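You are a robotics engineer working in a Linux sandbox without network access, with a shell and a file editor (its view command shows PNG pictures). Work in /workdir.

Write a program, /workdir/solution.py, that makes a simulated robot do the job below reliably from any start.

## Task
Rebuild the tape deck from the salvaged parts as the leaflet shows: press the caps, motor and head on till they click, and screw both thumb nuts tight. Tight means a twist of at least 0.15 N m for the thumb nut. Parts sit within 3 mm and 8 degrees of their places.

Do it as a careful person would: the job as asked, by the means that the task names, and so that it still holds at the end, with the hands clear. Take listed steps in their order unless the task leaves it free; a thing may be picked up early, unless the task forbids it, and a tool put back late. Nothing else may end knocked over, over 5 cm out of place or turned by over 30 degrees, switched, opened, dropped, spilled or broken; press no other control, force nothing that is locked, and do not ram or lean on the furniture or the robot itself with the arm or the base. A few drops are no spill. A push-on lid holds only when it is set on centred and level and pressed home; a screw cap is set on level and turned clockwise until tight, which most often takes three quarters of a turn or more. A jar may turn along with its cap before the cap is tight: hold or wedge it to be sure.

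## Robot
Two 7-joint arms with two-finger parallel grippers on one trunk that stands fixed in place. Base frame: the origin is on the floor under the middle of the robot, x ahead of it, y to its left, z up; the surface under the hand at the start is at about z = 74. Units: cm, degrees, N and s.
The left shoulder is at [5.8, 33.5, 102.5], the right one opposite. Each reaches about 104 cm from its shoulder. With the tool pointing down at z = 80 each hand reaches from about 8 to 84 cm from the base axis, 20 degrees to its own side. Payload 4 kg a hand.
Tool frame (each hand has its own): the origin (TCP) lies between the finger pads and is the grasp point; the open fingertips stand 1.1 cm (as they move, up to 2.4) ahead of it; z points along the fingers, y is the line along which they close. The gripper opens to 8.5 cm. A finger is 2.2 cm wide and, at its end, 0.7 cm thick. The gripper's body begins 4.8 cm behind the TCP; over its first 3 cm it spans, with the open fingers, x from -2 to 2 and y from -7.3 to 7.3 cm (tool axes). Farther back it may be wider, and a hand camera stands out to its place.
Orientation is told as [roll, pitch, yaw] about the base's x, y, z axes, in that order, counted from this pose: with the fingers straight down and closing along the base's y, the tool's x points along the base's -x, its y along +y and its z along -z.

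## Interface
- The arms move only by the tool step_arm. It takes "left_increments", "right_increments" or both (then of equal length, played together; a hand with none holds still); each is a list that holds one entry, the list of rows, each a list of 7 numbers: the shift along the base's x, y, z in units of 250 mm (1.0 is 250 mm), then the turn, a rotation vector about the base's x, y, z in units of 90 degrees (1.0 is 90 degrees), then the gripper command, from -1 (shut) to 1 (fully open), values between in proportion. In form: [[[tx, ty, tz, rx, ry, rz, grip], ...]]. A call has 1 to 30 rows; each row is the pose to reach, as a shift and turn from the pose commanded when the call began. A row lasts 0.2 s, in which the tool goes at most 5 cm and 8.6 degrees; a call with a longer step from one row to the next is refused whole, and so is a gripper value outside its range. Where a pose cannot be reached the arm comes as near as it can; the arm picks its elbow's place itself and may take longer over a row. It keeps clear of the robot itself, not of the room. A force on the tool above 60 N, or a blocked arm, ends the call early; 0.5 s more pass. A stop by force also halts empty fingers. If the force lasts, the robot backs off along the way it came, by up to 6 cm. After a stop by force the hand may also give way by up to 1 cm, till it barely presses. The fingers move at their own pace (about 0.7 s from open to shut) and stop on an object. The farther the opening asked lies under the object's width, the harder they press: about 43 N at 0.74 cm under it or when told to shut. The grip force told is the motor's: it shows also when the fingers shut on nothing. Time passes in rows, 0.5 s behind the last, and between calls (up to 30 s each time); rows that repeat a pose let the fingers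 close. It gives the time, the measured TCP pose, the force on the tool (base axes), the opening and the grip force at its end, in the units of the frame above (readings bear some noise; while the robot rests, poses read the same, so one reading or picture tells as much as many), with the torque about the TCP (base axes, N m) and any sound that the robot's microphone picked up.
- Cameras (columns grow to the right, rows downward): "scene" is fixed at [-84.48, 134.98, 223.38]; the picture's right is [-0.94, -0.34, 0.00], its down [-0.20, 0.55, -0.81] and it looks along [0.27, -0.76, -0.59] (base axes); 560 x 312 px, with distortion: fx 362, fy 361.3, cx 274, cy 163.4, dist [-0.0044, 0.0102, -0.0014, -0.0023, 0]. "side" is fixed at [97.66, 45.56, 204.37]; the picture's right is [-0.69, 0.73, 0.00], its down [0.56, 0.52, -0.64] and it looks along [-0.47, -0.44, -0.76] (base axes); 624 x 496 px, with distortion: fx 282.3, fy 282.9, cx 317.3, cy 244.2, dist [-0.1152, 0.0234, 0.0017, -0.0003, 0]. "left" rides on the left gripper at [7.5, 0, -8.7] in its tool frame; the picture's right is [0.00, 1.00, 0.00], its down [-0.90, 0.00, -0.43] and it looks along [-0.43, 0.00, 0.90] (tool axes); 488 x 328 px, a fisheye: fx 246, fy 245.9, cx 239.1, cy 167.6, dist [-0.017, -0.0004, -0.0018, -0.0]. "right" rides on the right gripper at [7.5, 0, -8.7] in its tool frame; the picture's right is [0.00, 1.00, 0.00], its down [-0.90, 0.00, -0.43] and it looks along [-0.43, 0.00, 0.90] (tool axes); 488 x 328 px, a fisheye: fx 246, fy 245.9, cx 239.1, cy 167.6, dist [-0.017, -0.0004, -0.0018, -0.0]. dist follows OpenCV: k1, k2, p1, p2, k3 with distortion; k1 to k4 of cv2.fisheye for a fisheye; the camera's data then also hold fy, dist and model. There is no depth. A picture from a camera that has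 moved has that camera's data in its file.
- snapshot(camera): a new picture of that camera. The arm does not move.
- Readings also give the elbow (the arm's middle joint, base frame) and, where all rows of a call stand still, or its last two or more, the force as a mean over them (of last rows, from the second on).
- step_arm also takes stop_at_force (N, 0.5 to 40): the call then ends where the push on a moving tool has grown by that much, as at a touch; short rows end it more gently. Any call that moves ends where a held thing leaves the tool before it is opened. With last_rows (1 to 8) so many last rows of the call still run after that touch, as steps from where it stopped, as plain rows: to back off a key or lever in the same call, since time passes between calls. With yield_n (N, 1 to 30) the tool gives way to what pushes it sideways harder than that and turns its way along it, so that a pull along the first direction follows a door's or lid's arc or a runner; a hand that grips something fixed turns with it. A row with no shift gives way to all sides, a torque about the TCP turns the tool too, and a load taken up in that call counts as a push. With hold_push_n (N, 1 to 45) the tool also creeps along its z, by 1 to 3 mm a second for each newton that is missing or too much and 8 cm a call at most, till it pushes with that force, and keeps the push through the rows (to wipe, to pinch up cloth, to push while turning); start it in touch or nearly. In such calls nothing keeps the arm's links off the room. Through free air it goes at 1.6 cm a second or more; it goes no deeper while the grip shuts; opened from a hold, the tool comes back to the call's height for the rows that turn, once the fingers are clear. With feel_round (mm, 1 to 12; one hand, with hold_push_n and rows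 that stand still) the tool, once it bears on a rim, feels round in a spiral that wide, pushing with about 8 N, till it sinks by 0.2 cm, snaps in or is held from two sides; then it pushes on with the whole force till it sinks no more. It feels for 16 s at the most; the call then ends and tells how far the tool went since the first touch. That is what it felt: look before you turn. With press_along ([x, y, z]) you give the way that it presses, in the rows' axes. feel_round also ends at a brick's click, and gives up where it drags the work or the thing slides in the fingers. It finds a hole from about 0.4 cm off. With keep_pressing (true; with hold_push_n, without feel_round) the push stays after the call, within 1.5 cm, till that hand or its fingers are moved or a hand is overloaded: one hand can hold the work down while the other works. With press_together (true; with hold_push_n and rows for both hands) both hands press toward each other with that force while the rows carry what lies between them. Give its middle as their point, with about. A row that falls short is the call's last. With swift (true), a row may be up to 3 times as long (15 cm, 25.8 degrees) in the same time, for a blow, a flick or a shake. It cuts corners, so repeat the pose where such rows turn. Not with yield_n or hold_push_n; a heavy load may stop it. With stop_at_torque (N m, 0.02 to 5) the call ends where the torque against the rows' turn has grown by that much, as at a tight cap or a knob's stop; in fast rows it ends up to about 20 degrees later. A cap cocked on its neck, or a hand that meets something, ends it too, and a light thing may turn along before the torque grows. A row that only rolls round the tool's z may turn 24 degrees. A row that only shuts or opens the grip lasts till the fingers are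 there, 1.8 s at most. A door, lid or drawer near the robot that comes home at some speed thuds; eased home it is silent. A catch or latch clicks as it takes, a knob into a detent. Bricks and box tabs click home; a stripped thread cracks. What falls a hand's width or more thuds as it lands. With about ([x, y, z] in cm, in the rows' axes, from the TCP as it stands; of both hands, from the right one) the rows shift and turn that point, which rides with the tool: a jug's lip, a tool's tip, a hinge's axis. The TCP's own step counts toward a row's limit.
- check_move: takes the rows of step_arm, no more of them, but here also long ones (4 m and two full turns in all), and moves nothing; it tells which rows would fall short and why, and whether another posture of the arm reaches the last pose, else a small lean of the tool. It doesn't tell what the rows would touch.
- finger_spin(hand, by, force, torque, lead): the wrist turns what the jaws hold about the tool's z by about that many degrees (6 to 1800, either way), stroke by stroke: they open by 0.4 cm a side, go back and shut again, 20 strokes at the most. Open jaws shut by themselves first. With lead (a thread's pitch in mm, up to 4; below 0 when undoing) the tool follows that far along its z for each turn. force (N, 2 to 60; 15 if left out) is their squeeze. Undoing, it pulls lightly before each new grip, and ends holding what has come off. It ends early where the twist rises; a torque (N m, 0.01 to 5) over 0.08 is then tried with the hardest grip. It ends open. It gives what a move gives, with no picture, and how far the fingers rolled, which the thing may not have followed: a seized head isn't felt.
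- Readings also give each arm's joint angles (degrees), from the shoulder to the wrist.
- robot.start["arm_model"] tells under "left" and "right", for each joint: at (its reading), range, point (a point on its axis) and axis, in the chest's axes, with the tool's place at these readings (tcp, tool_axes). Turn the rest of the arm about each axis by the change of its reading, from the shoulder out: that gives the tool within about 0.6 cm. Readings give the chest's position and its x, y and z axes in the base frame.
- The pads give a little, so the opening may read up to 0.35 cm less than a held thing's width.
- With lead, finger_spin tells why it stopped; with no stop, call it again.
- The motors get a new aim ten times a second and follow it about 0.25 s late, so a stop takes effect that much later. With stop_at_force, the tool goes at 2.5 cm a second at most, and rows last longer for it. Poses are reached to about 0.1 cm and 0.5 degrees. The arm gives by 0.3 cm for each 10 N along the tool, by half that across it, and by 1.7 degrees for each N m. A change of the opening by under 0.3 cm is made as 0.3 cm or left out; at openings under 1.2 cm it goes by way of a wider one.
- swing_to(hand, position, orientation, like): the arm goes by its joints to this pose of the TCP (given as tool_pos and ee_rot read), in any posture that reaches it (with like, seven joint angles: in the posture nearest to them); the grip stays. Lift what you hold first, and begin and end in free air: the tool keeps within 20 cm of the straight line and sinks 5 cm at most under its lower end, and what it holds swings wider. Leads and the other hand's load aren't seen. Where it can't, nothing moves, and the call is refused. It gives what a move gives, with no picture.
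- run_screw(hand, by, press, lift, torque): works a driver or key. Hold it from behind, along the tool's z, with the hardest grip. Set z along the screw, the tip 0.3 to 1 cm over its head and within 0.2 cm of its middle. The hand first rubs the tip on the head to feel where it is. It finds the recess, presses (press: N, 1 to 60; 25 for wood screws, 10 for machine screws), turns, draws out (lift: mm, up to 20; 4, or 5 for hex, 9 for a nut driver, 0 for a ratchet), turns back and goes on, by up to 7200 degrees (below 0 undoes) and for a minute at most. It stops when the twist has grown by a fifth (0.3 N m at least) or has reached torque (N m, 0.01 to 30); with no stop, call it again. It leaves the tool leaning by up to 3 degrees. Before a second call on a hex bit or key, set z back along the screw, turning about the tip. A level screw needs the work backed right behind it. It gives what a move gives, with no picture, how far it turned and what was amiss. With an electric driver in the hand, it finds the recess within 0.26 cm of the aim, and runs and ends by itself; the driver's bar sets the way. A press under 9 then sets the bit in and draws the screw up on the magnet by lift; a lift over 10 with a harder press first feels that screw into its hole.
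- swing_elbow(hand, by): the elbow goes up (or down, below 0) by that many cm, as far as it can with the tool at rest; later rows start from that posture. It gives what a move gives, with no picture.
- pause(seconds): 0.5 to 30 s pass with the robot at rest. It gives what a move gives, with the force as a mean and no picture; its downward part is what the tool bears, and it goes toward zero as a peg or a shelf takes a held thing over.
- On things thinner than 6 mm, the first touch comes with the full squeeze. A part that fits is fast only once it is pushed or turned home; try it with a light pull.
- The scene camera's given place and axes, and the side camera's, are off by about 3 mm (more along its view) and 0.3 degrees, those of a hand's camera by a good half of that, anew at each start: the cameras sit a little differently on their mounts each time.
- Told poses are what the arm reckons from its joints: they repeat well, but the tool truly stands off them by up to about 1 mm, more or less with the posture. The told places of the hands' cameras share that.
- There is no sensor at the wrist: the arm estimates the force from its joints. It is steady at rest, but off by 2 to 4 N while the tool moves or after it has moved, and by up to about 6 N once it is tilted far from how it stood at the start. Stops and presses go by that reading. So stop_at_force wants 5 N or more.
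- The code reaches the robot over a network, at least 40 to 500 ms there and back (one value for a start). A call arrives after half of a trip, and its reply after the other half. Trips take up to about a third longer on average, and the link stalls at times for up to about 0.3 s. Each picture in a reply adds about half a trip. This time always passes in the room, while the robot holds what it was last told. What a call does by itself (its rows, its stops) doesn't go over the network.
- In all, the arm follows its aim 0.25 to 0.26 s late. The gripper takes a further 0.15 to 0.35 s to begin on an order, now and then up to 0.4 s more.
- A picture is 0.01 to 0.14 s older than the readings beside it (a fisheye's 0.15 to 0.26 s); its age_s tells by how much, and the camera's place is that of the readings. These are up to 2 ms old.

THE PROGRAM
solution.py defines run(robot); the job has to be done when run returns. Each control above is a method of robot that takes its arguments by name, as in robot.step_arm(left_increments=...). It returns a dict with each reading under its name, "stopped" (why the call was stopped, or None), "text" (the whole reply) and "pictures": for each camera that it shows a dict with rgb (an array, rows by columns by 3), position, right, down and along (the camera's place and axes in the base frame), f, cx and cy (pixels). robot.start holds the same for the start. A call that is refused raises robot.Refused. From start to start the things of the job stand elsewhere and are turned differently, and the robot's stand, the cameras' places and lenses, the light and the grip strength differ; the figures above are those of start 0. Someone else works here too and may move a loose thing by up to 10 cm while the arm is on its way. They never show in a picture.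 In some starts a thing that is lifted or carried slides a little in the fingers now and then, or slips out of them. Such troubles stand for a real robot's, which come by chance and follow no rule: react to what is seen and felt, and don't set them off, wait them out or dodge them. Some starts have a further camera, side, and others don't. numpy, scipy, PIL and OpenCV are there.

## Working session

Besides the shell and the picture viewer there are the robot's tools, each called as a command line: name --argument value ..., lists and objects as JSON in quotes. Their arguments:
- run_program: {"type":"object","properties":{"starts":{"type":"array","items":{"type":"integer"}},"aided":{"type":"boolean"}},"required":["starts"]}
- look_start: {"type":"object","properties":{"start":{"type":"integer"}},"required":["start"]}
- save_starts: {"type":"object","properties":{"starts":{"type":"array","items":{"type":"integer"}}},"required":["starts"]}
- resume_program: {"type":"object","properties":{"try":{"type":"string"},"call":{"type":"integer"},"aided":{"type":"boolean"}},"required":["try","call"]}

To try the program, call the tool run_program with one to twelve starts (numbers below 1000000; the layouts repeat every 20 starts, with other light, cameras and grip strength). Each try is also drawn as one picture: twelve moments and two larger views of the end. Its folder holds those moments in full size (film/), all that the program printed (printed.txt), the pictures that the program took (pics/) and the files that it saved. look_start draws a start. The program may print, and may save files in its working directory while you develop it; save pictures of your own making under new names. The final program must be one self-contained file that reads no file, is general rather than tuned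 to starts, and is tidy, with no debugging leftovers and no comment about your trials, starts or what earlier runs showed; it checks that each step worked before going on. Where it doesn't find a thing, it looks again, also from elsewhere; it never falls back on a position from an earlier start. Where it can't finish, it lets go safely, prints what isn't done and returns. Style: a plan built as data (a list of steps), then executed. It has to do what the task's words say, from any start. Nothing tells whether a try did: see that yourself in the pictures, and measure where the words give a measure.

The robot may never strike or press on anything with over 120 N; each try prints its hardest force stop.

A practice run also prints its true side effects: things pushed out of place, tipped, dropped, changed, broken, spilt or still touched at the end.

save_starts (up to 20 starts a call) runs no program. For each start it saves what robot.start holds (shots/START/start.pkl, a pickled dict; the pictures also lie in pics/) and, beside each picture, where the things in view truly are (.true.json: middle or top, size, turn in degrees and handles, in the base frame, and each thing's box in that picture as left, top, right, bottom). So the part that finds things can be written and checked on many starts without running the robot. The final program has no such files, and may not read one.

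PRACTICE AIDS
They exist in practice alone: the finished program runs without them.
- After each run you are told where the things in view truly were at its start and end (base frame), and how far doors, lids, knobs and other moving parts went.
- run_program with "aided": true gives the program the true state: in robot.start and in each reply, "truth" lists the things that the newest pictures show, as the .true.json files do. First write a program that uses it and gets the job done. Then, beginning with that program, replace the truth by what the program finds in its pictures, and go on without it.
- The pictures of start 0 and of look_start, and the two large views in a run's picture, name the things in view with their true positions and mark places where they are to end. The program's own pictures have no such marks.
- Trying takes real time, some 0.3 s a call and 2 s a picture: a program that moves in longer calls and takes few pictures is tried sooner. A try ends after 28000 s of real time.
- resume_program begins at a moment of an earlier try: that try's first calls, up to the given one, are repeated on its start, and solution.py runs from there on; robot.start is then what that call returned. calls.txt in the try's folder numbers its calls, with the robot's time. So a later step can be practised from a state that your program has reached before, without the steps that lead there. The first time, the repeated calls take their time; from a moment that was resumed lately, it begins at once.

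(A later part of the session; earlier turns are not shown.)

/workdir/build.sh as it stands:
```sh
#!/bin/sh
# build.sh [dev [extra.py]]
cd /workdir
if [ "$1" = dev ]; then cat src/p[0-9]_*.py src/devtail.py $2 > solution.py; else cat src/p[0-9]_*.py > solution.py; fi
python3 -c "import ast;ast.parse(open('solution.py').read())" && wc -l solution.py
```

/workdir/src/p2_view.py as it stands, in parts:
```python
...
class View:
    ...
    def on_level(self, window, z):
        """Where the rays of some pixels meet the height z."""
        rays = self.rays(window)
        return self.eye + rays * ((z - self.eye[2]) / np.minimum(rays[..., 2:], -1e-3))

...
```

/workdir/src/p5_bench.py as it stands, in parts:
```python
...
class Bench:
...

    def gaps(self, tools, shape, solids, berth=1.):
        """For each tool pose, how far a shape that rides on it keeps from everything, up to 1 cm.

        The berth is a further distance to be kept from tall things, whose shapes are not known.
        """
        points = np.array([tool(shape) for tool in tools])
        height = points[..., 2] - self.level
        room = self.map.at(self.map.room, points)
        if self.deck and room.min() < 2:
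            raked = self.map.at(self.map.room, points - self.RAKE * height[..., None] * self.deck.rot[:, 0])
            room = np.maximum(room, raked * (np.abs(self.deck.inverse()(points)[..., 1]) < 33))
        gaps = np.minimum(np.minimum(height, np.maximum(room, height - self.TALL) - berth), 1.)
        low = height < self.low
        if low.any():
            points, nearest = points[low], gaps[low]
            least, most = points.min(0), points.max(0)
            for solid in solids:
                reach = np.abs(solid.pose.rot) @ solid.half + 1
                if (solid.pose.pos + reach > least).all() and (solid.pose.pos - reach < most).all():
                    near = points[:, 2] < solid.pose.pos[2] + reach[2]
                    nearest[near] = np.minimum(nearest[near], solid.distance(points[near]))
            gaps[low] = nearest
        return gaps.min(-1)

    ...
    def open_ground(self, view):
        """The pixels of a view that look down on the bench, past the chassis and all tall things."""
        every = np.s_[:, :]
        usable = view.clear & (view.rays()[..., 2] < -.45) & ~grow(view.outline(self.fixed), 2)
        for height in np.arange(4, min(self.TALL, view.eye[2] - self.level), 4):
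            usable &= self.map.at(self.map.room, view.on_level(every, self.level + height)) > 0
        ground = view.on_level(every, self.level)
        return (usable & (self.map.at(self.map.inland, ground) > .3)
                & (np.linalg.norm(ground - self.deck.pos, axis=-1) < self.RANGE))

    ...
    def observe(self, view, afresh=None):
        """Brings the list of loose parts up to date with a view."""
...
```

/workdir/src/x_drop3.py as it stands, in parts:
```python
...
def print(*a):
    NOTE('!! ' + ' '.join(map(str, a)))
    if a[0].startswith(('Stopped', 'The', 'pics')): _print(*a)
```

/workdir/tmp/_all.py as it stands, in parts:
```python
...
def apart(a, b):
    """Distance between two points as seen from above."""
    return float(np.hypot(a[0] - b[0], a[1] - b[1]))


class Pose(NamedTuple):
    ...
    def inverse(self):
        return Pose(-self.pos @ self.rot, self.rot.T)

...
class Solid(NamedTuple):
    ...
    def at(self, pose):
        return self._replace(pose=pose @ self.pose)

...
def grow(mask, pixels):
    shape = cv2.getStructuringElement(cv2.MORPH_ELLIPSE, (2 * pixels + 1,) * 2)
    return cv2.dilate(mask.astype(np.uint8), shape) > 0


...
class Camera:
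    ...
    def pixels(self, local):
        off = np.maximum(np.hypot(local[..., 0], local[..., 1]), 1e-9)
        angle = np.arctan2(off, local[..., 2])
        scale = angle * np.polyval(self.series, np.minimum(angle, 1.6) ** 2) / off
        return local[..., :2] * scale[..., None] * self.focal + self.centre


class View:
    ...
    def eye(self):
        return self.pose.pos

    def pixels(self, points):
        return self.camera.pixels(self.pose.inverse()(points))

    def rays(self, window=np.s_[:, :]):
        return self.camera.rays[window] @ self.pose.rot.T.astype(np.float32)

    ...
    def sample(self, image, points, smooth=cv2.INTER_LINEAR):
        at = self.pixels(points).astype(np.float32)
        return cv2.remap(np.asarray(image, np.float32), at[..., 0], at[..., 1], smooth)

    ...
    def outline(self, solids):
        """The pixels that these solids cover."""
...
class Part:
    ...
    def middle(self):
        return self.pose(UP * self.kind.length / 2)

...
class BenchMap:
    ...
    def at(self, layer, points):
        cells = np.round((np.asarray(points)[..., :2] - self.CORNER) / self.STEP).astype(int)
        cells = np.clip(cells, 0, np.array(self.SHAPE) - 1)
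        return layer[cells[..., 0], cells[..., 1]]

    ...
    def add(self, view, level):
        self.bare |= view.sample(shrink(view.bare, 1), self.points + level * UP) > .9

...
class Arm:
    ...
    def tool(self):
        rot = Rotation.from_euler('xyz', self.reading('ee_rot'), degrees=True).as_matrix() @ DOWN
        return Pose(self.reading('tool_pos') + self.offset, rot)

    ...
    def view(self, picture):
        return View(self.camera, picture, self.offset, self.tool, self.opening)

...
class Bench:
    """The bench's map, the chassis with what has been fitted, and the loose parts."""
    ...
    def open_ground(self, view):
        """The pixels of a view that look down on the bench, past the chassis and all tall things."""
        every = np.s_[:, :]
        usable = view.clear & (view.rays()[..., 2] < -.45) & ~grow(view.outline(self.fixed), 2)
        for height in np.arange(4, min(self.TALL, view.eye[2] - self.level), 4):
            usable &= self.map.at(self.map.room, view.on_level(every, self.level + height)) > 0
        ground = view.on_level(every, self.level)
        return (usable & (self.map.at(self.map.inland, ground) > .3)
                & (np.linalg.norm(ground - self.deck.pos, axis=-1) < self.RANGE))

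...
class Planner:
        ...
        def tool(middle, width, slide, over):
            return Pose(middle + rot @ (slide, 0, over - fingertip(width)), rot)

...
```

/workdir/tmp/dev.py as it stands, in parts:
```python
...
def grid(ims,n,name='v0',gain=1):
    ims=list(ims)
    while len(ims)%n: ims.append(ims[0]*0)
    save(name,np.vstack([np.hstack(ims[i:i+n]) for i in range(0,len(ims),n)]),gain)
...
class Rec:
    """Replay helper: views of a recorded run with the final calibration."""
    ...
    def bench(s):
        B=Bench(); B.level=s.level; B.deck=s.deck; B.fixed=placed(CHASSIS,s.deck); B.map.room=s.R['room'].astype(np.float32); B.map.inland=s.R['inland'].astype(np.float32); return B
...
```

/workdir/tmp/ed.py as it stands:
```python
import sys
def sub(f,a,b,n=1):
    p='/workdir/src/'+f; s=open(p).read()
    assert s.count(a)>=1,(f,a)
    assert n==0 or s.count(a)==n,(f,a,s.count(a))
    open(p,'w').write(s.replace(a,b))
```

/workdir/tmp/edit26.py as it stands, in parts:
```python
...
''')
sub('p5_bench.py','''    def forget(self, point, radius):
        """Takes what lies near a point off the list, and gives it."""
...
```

View /workdir/tmp/v0.png

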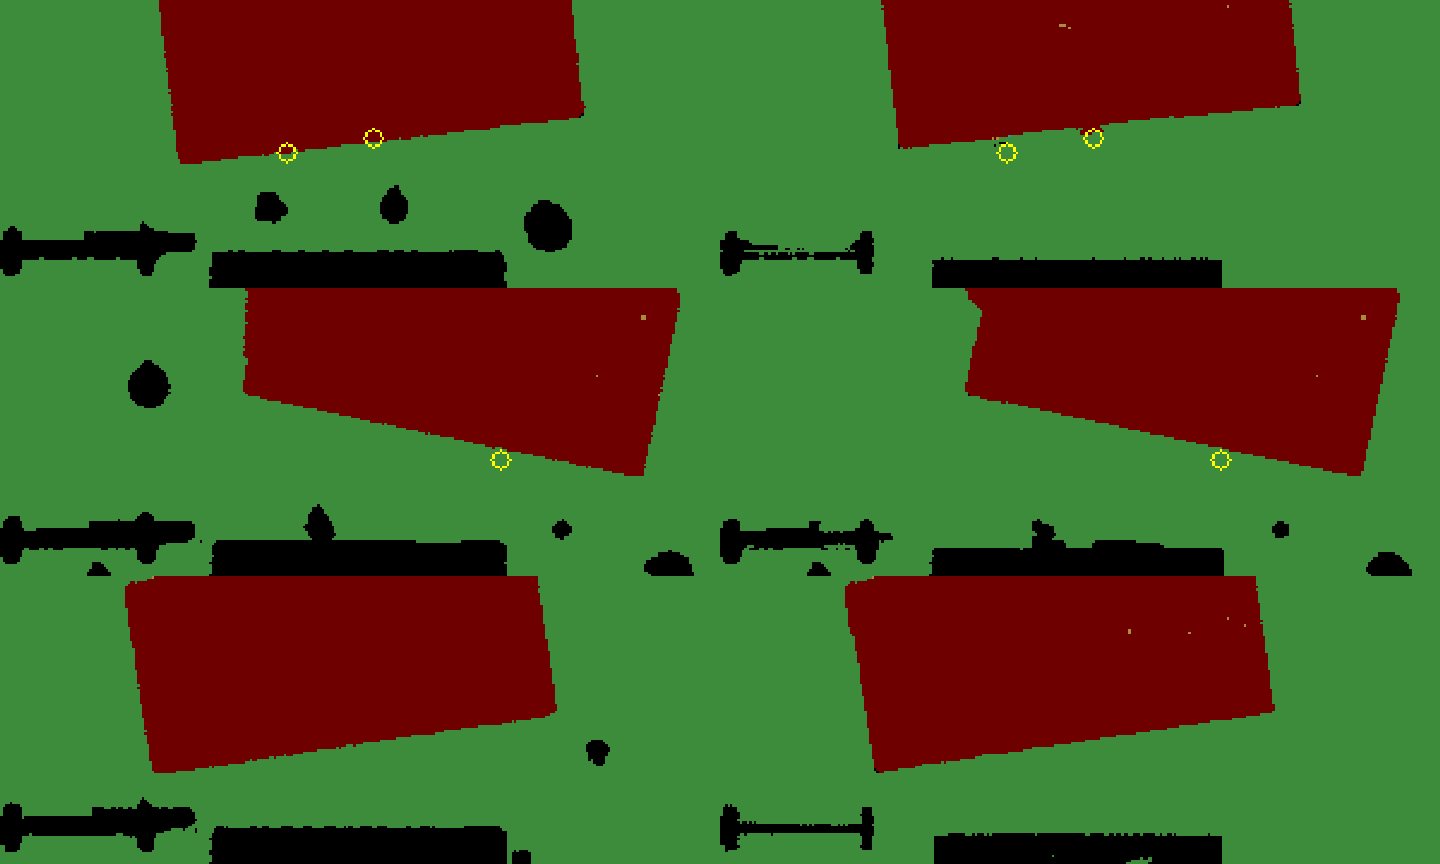

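```bash
cd /workdir/tmp; python3 - <<'E'
from dev import *
r=Rec('030_start97'); xs=np.arange(69,80,.1); last=None
for n,v in sorted(r.views.items()):
    if n>520: break
    e=[]
    for y in (10,-2,-15,-24):
        pts=np.c_[xs,xs*0+y,xs*0+r.level]; u=v.pixels(pts)
        b=v.sample(v.bare,pts[None])[0]>.5; c=v.sample(v.clear,pts[None])[0]>.5
        e.append(round(xs[b].max(),1) if c.all() and b[:8].all() and not b[-1] else None)
    if any(e): print(n,v.h,[x and float(x) for x in e])
E
awk '($1>=100 && $1<=290)' ../runs/030_start97/trace.txt | cut -c1-190
```

```text
-2 left [72.2, None, None, None]
-1 right [None, 73.4, 75.0, 76.1]
5 left [72.2, 73.4, 75.0, None]
8 left [72.1, None, None, None]
19 right [72.1, 73.6, 75.0, None]
22 right [None, None, 75.2, 76.0]
25 right [None, None, None, 76.1]
31 right [None, None, 75.3, 76.2]
34 right [None, 73.7, 75.2, None]
43 right [None, 73.5, None, None]
46 right [72.2, 73.6, None, None]
57 left [72.2, None, None, None]
60 left [None, 73.4, None, None]
63 left [None, 73.5, None, None]
69 left [None, 73.9, None, None]
72 left [None, None, 75.3, 76.3]
127 right [None, None, 74.9, 75.9]
130 right [None, 73.5, 75.0, 76.0]
133 right [None, 73.5, 75.1, None]
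137 right [None, 73.5, None, None]
141 right [None, 73.4, None, None]
148 left [72.1, None, 74.9, 75.9]
155 right [None, 73.4, 75.0, None]
159 right [None, 73.5, None, None]
163 right [None, 73.5, 75.1, None]
170 left [72.3, None, 75.1, 76.2]
184 right [None, 74.1, 75.5, None]
188 right [None, 74.0, None, None]
192 right [None, 74.0, 75.5, None]
196 right [None, 74.0, None, None]
212 right [None, None, 75.4, None]
216 right [None, 72.6, None, None]
220 right [None, 74.0, None, None]
227 left [72.7, None, None, None]
270 left [73.0, None, None, None]
362 left [72.6, 74.0, None, None]
366 left [None, 74.0, None, None]
371 left [72.6, None, None, None]
375 left [72.7, None, None, None]
380 left [None, 74.2, None, None]
386 left [None, 74.3, None, None]
406 left [72.8, None, None, None]
460 left [72.7, None, None, None]
463 left [None, 74.1, None, None]
467 left [72.7, None, None, None]
471 left [None, 74.0, None, None]
475 left [72.5, 74.0, None, None]
480 right [None, 74.0, 75.6, 76.6]
485 left [None, 74.1, None, None]
489 left [72.6, None, None, None]
493 left [72.6, None, None, None]
102    pressed proud=-0.00 
102 plan idler gear at [55.55 33.51 75.01] lean 0: left final pick (90, 0) held [0.   0.   3.17] open 3.1 put (90, 0) [47.95 -6.67 79.77] cruise 87.5 0.8s
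107 plan idler gear at [55.49 33.47 75.01] lean 0: left final pick (90, 0) held [0.   0.   3.17] open 3.1 put (90, 0) [47.95 -6.67 79.77] cruise 87.5 0.8s
118 !! idler gear: TEST
127    look_at [ 72.16 -10.23  74.01] () [ 69.25 -11.93  91.11]
130    look_at [72.16 -1.23 74.01] () [64.31 -2.87 90.94]
141    examine idler gear at [72.94 -7.24 75.19]: ['idler gear [72.89 -7.44 75.19] lean 120'] truth {((73.0, -7.5, 75.2), 119)} 4s
141 plan idler gear at [72.89 -7.44 75.19] lean 120: left stage pick (6, -30) held [0.13 0.   1.61] open 4.8 put (66, -30) [43.81 16.2  77.14] cruise 84.1 4.0s
148 plan idler gear at [72.66 -7.5  75.19] lean 120: right stage pick (-8, -15) held [-0.17  0.    1.9 ] open 4.8 put (-128, -15) [ 70.38 -38.65  77.48] cruise 81.0 3.8s
150    REFUSED swing_to it found no way there; nothing moved
150 !! idler gear: a move was refused (it found no way there; nothing moved)
163    examine idler gear at [72.66 -7.5  75.19]: ['idler gear [72.91 -7.37 75.19] lean 120'] truth {((73.0, -7.5, 75.2), 119)} 4s
163 plan idler gear at [72.91 -7.37 75.19] lean 120: left stage pick (5, -30) held [ 0.13 -0.    1.61] open 4.8 put (65, -30) [43.78 16.21 77.14] cruise 84.1 4.4s
170 plan idler gear at [72.8  -7.56 75.19] lean 120: left stage pick (-11, -15) held [-0.52 -0.    1.9 ] open 4.8 put (49, -15) [48.23 13.71 77.39] cruise 84.4 6.7s
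174 !! idler gear: the fingers did not close on it
192    examine idler gear at [72.8  -7.56 75.19]: ['idler gear [73.21 -6.22 75.19] lean 120'] truth {((73.4, -6.3, 75.2), 120)} 5s
192 plan idler gear at [73.21 -6.22 75.19] lean 120: NONE 2.9s
196    look_at [73.21 -6.22 75.19] (8,) [67.77 -6.73 83.15]
196 plan idler gear at [73.31 -6.06 75.19] lean 120: NONE 2.9s
196    drag idler gear [73.31 -6.06 75.19] left [73.02 -6.08 79.32] (-15, -20) [-3.09  0.83  0.  ]
204 !! idler gear: no hand could take it where it lay
220    examine idler gear at [71.77 -5.65 75.19]: ['idler gear [73.03 -4.75 75.  ] lean 180'] truth {((73.3, -4.9, 75.0), 180)} 4s
220 plan idler gear at [73.03 -4.75 75.  ] lean 180: left stage pick (-165, 55) held [0.2  0.   1.93] open 4.8 put (-65, -35) [71.12 24.4  77.35] cruise 88.9 56.6s
227 plan idler gear at [73.09 -4.71 75.  ] lean 180: left stage pick (-165, 55) held [0.2  0.   1.93] open 4.8 put (-165, -35) [46.32 18.14 77.35] cruise 83.9 53.7s
250    examine idler gear at [44.42 17.54 75.66]: ['idler gear [42.81 18.14 75.19] lean 120'] truth {((42.9, 18.0, 75.2), 120)} 4s
250 plan idler gear at [42.81 18.14 75.19] lean 120: left stage pick (44, -25) held [-0.25  0.    1.3 ] open 4.8 put (64, 68) [45.13 16.54 76.1 ] cruise 78.8 1.1s
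255 plan idler gear at [42.81 18.17 75.19] lean 120: left stage pick (46, -25) held [-0.25  0.    1.3 ] open 4.8 put (66, 68) [45.09 16.56 76.1 ] cruise 78.8 0.9s
278    examine idler gear at [44.47 15.14 75.01]: ['idler gear [44.88 15.86 75.01] lean 0'] truth {((45.0, 15.7, 75.0), 0)} 4s
278 plan idler gear at [44.88 15.86 75.01] lean 0: left final pick (-120, 0) held [0.   0.   3.17] open 3.1 put (-120, 0) [47.95 -6.67 79.77] cruise 87.5 0.9s
283 plan idler gear at [44.85 15.86 75.01] lean 0: left final pick (-120, 0) held [0.   0.   3.17] open 3.1 put (-120, 0) [47.95 -6.67 79.77] cruise 87.5 0.9s
286 !! idler gear: the fingers did not close on it
```

```bash
cd /workdir/tmp; python3 - <<'E'
from ed import sub
sub('p5_bench.py','''    def gaps(self, tools''','''    def room(self, points):
        """How far points lie to the side of all tall things."""
        room = self.map.at(self.map.room, points)
        if self.deck and room.min() < 2:
            behind = self.RAKE * (points[..., 2:] - self.level) * self.deck.rot[:, 0]
            raked = self.map.at(self.map.room, points - behind)
            room = np.maximum(room, raked * (np.abs(self.deck.inverse()(points)[..., 1]) < 33))
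        return room

    def gaps(self, tools''')
sub('p5_bench.py','''        room = self.map.at(self.map.room, points)
        if self.deck and room.min() < 2:
            raked = self.map.at(self.map.room, points - self.RAKE * height[..., None] * self.deck.rot[:, 0])
            room = np.maximum(room, raked * (np.abs(self.deck.inverse()(points)[..., 1]) < 33))
        gaps = np.minimum(np.minimum(height, np.maximum(room, height - self.TALL) - berth), 1.)
''','''        gaps = np.minimum(np.minimum(height, np.maximum(self.room(points), height - self.TALL) - berth), 1.)
''')
sub('p5_bench.py','''usable &= self.map.at(self.map.room, view.on_level(every, self.level + height)) > 0''','''usable &= self.room(view.on_level(every, self.level + height)) > 0''')
E
grep -n "def on_level" -A8 ../src/p2_view.py
python3 - <<'E'
from dev import *
r=Rec('030_start97'); B=r.bench(); B.fallen.add('reel cap'); ims=[]
for n in (826,829,834,840):
    v=r.views[n]; B.parts=[]; t=time.time(); ok=B.open_ground(v); t=time.time()-t; B.observe(v); print(n,round(t,2),[(p.kind.name,p.middle[:2].round(1)) for p in B.parts])
    g=np.clip(v.rgb*1.3,0,255).astype(np.uint8); g[~ok]=(g[~ok]*[.6,.6,1]).astype(np.uint8); ims.append(g)
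grid(ims[:3],3)
R=r.R
for m in range(1949,1954):
    k,kw,L=R['calls'][m-1]; print(m,L['left_tool_pos'],L['left_width'],L['left_grip_force'],L['left_force'],L['stopped'])
E
```

```text
107:    def on_level(self, window, z):
108-        """Where the rays of some pixels meet the height z."""
109-        rays = self.rays(window)
110-        return self.eye + rays * ((z - self.eye[2]) / np.minimum(rays[..., 2:], -1e-3))
111-
112-    def sample(self, image, points, smooth=cv2.INTER_LINEAR):
113-        at = self.pixels(points).astype(np.float32)
114-        return cv2.remap(np.asarray(image, np.float32), at[..., 0], at[..., 1], smooth)
115-
826 0.11 [('lower drum', array([62.6, 16.8])), ('thumb nut', array([66.7, -8.7])), ('cam gear', array([53.6, 21.7])), ('flywheel', array([ 36.6, -16.7])), ('motor', array([63.3,  4. ])), ('motor', array([62. , 12.8])), ('audio head', array([ 48.3, -25.9])), ('thing', array([ 63.6, -23.5])), ('reel cap', array([72.6,  2.7])), ('thing', array([ 65.5, -23.2])), ('thing', array([83.3, 25.7]))]
829 0.1 [('cam gear', array([53.5, 21.7])), ('thumb nut', array([66.7, -8.8])), ('motor', array([62.2, 26.3])), ('thing', array([62., 22.])), ('motor', array([62.2, 16. ])), ('motor', array([63.4,  4. ])), ('flywheel', array([ 36.4, -16.7])), ('motor', array([62.2, 12.4])), ('reel cap', array([72.6,  2.7])), ('thing', array([91.3, 21.5])), ('thing', array([88.7, 20.6]))]
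834 0.1 [('lower drum', array([62.5, 16.6])), ('thumb nut', array([66.8, -8.7])), ('cam gear', array([53.6, 21.7])), ('motor', array([63.5,  4.1])), ('audio head', array([ 48.4, -25.6])), ('thing', array([61.4, 12.3])), ('reel cap', array([72.5,  2.9])), ('thing', array([ 80.6, -31.7])), ('thing', array([61.3, 21.9]))]
840 0.1 [('thing', array([62.5, 17.2])), ('thumb nut', array([66.8, -8.6])), ('cam gear', array([53.6, 21.8])), ('thing', array([61.9, 13. ])), ('lower drum', array([62.6, 29.3])), ('motor', array([62.1, 21.9])), ('thing', array([72.3,  2.7])), ('thing', array([83.9, 27.2])), ('thing', array([ 80.8, -32.7])), ('thing', array([ 77.9, -28.3]))]
1949 [66.81, -8.53, 80.14] 4.0 0.1 [0.3, 0.5, 0.0] None
1950 [71.56, -7.24, 76.73] 4.0 0.0 [0.3, 0.1, 4.4] None
1951 [71.51, -7.3, 76.77] 0.0 29.1 [-0.8, 0.4, 5.7] None
1952 [69.5, -7.55, 78.21] 0.0 29.5 [1.3, 0.1, -0.4] stopped in row 3 (left hand): the held thing left the tool; the commanded pose is now the measured one
1953 [69.47, -7.56, 86.55] 0.0 29.7 [0.4, 0.7, -0.8] None
```

View /workdir/tmp/v0.png

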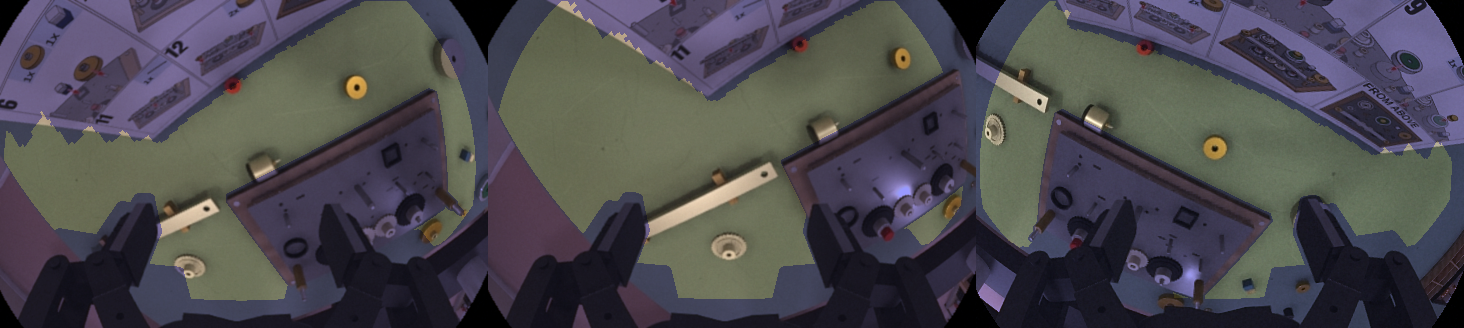

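```bash
cd /workdir/tmp; python3 - <<'E'
from ed import sub
sub('p5_bench.py','''np.arange(4, min(self.TALL, view.eye[2] - self.level), 4):
            usable &= self.room(view.on_level(every, self.level + height)) > 0''','''np.arange(2, min(self.TALL, view.eye[2] - self.level), 2):
            usable &= self.room(view.on_level(every, self.level + height)) > height / 16''')
E
python3 - <<'E'
from dev import *
r=Rec('030_start97'); B=r.bench(); B.fallen.add('reel cap'); ims=[]
for n in (826,829,834,840):
    v=r.views[n]; B.parts=[]; t=time.time(); ok=B.open_ground(v); t=time.time()-t; B.observe(v); print(n,round(t,2),[(p.kind.name,p.middle[:2].round(1)) for p in B.parts if p.middle[0]>70])
    g=np.clip(v.rgb*1.3,0,255).astype(np.uint8); g[~ok]=(g[~ok]*[.6,.6,1]).astype(np.uint8); ims.append(g)
# old against new mask on the survey views of several runs: parts listed after the survey
import _all
def old(self,view):
    every=np.s_[:,:]; usable = view.clear & (view.rays()[..., 2] < -.45) & ~grow(view.outline(self.fixed), 2)
    for height in np.arange(4, min(self.TALL, view.eye[2] - self.level), 4): usable &= self.map.at(self.map.room, view.on_level(every, self.level + height)) > 0
    ground = view.on_level(every, self.level)
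    return (usable & (self.map.at(self.map.inland, ground) > .3) & (np.linalg.norm(ground - self.deck.pos, axis=-1) < self.RANGE))
new=Bench.open_ground
for run in ['029_start92','029_start93','029_start94','029_start95','029_start96','029_start97','030_start98','030_start99','028_start115','028_start117','028_start120','028_start121']:
    r=Rec(run); n0=r.R['notes'][0]['n']; V=[v for n,v in sorted(r.views.items()) if n<30 and (n<0 or v.tool.pos[2]>100)]; out=[]
    for f in (old,new):
        Bench.open_ground=f; B=r.bench()
        for v in sorted(V,key=lambda v:-v.eye[1]): B.observe(v)
        out.append(B.parts)
    d=lambda A,C:[(p.kind.name,p.middle[:2].round()) for p in A if not any(q.kind.name==p.kind.name and apart(p.middle,q.middle)<1 for q in C)]
    print(run,len(out[0]),len(out[1]),'old only',d(*out),'new only',d(*out[::-1]))
grid(ims,2)
E
```

```text
826 0.21 [('reel cap', array([72.6,  2.7]))]
829 0.18 [('reel cap', array([72.6,  2.7]))]
834 0.2 [('reel cap', array([72.5,  2.9]))]
840 0.21 [('thing', array([72.3,  2.7]))]
029_start92 19 19 old only [] new only []
029_start93 19 19 old only [] new only []
029_start94 19 19 old only [] new only []
029_start95 19 19 old only [] new only []
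029_start96 19 19 old only [] new only []
029_start97 19 19 old only [] new only []
030_start98 19 19 old only [] new only []
030_start99 20 20 old only [] new only []
028_start115 20 19 old only [('motor', array([ 71., -34.]))] new only []
028_start117 19 19 old only [] new only []
028_start120 19 19 old only [] new only []
028_start121 19 19 old only [] new only []
```

```bash
cd /workdir; cp -r src src_bak_031; ./build.sh dev
```

```text
2291 solution.py
```

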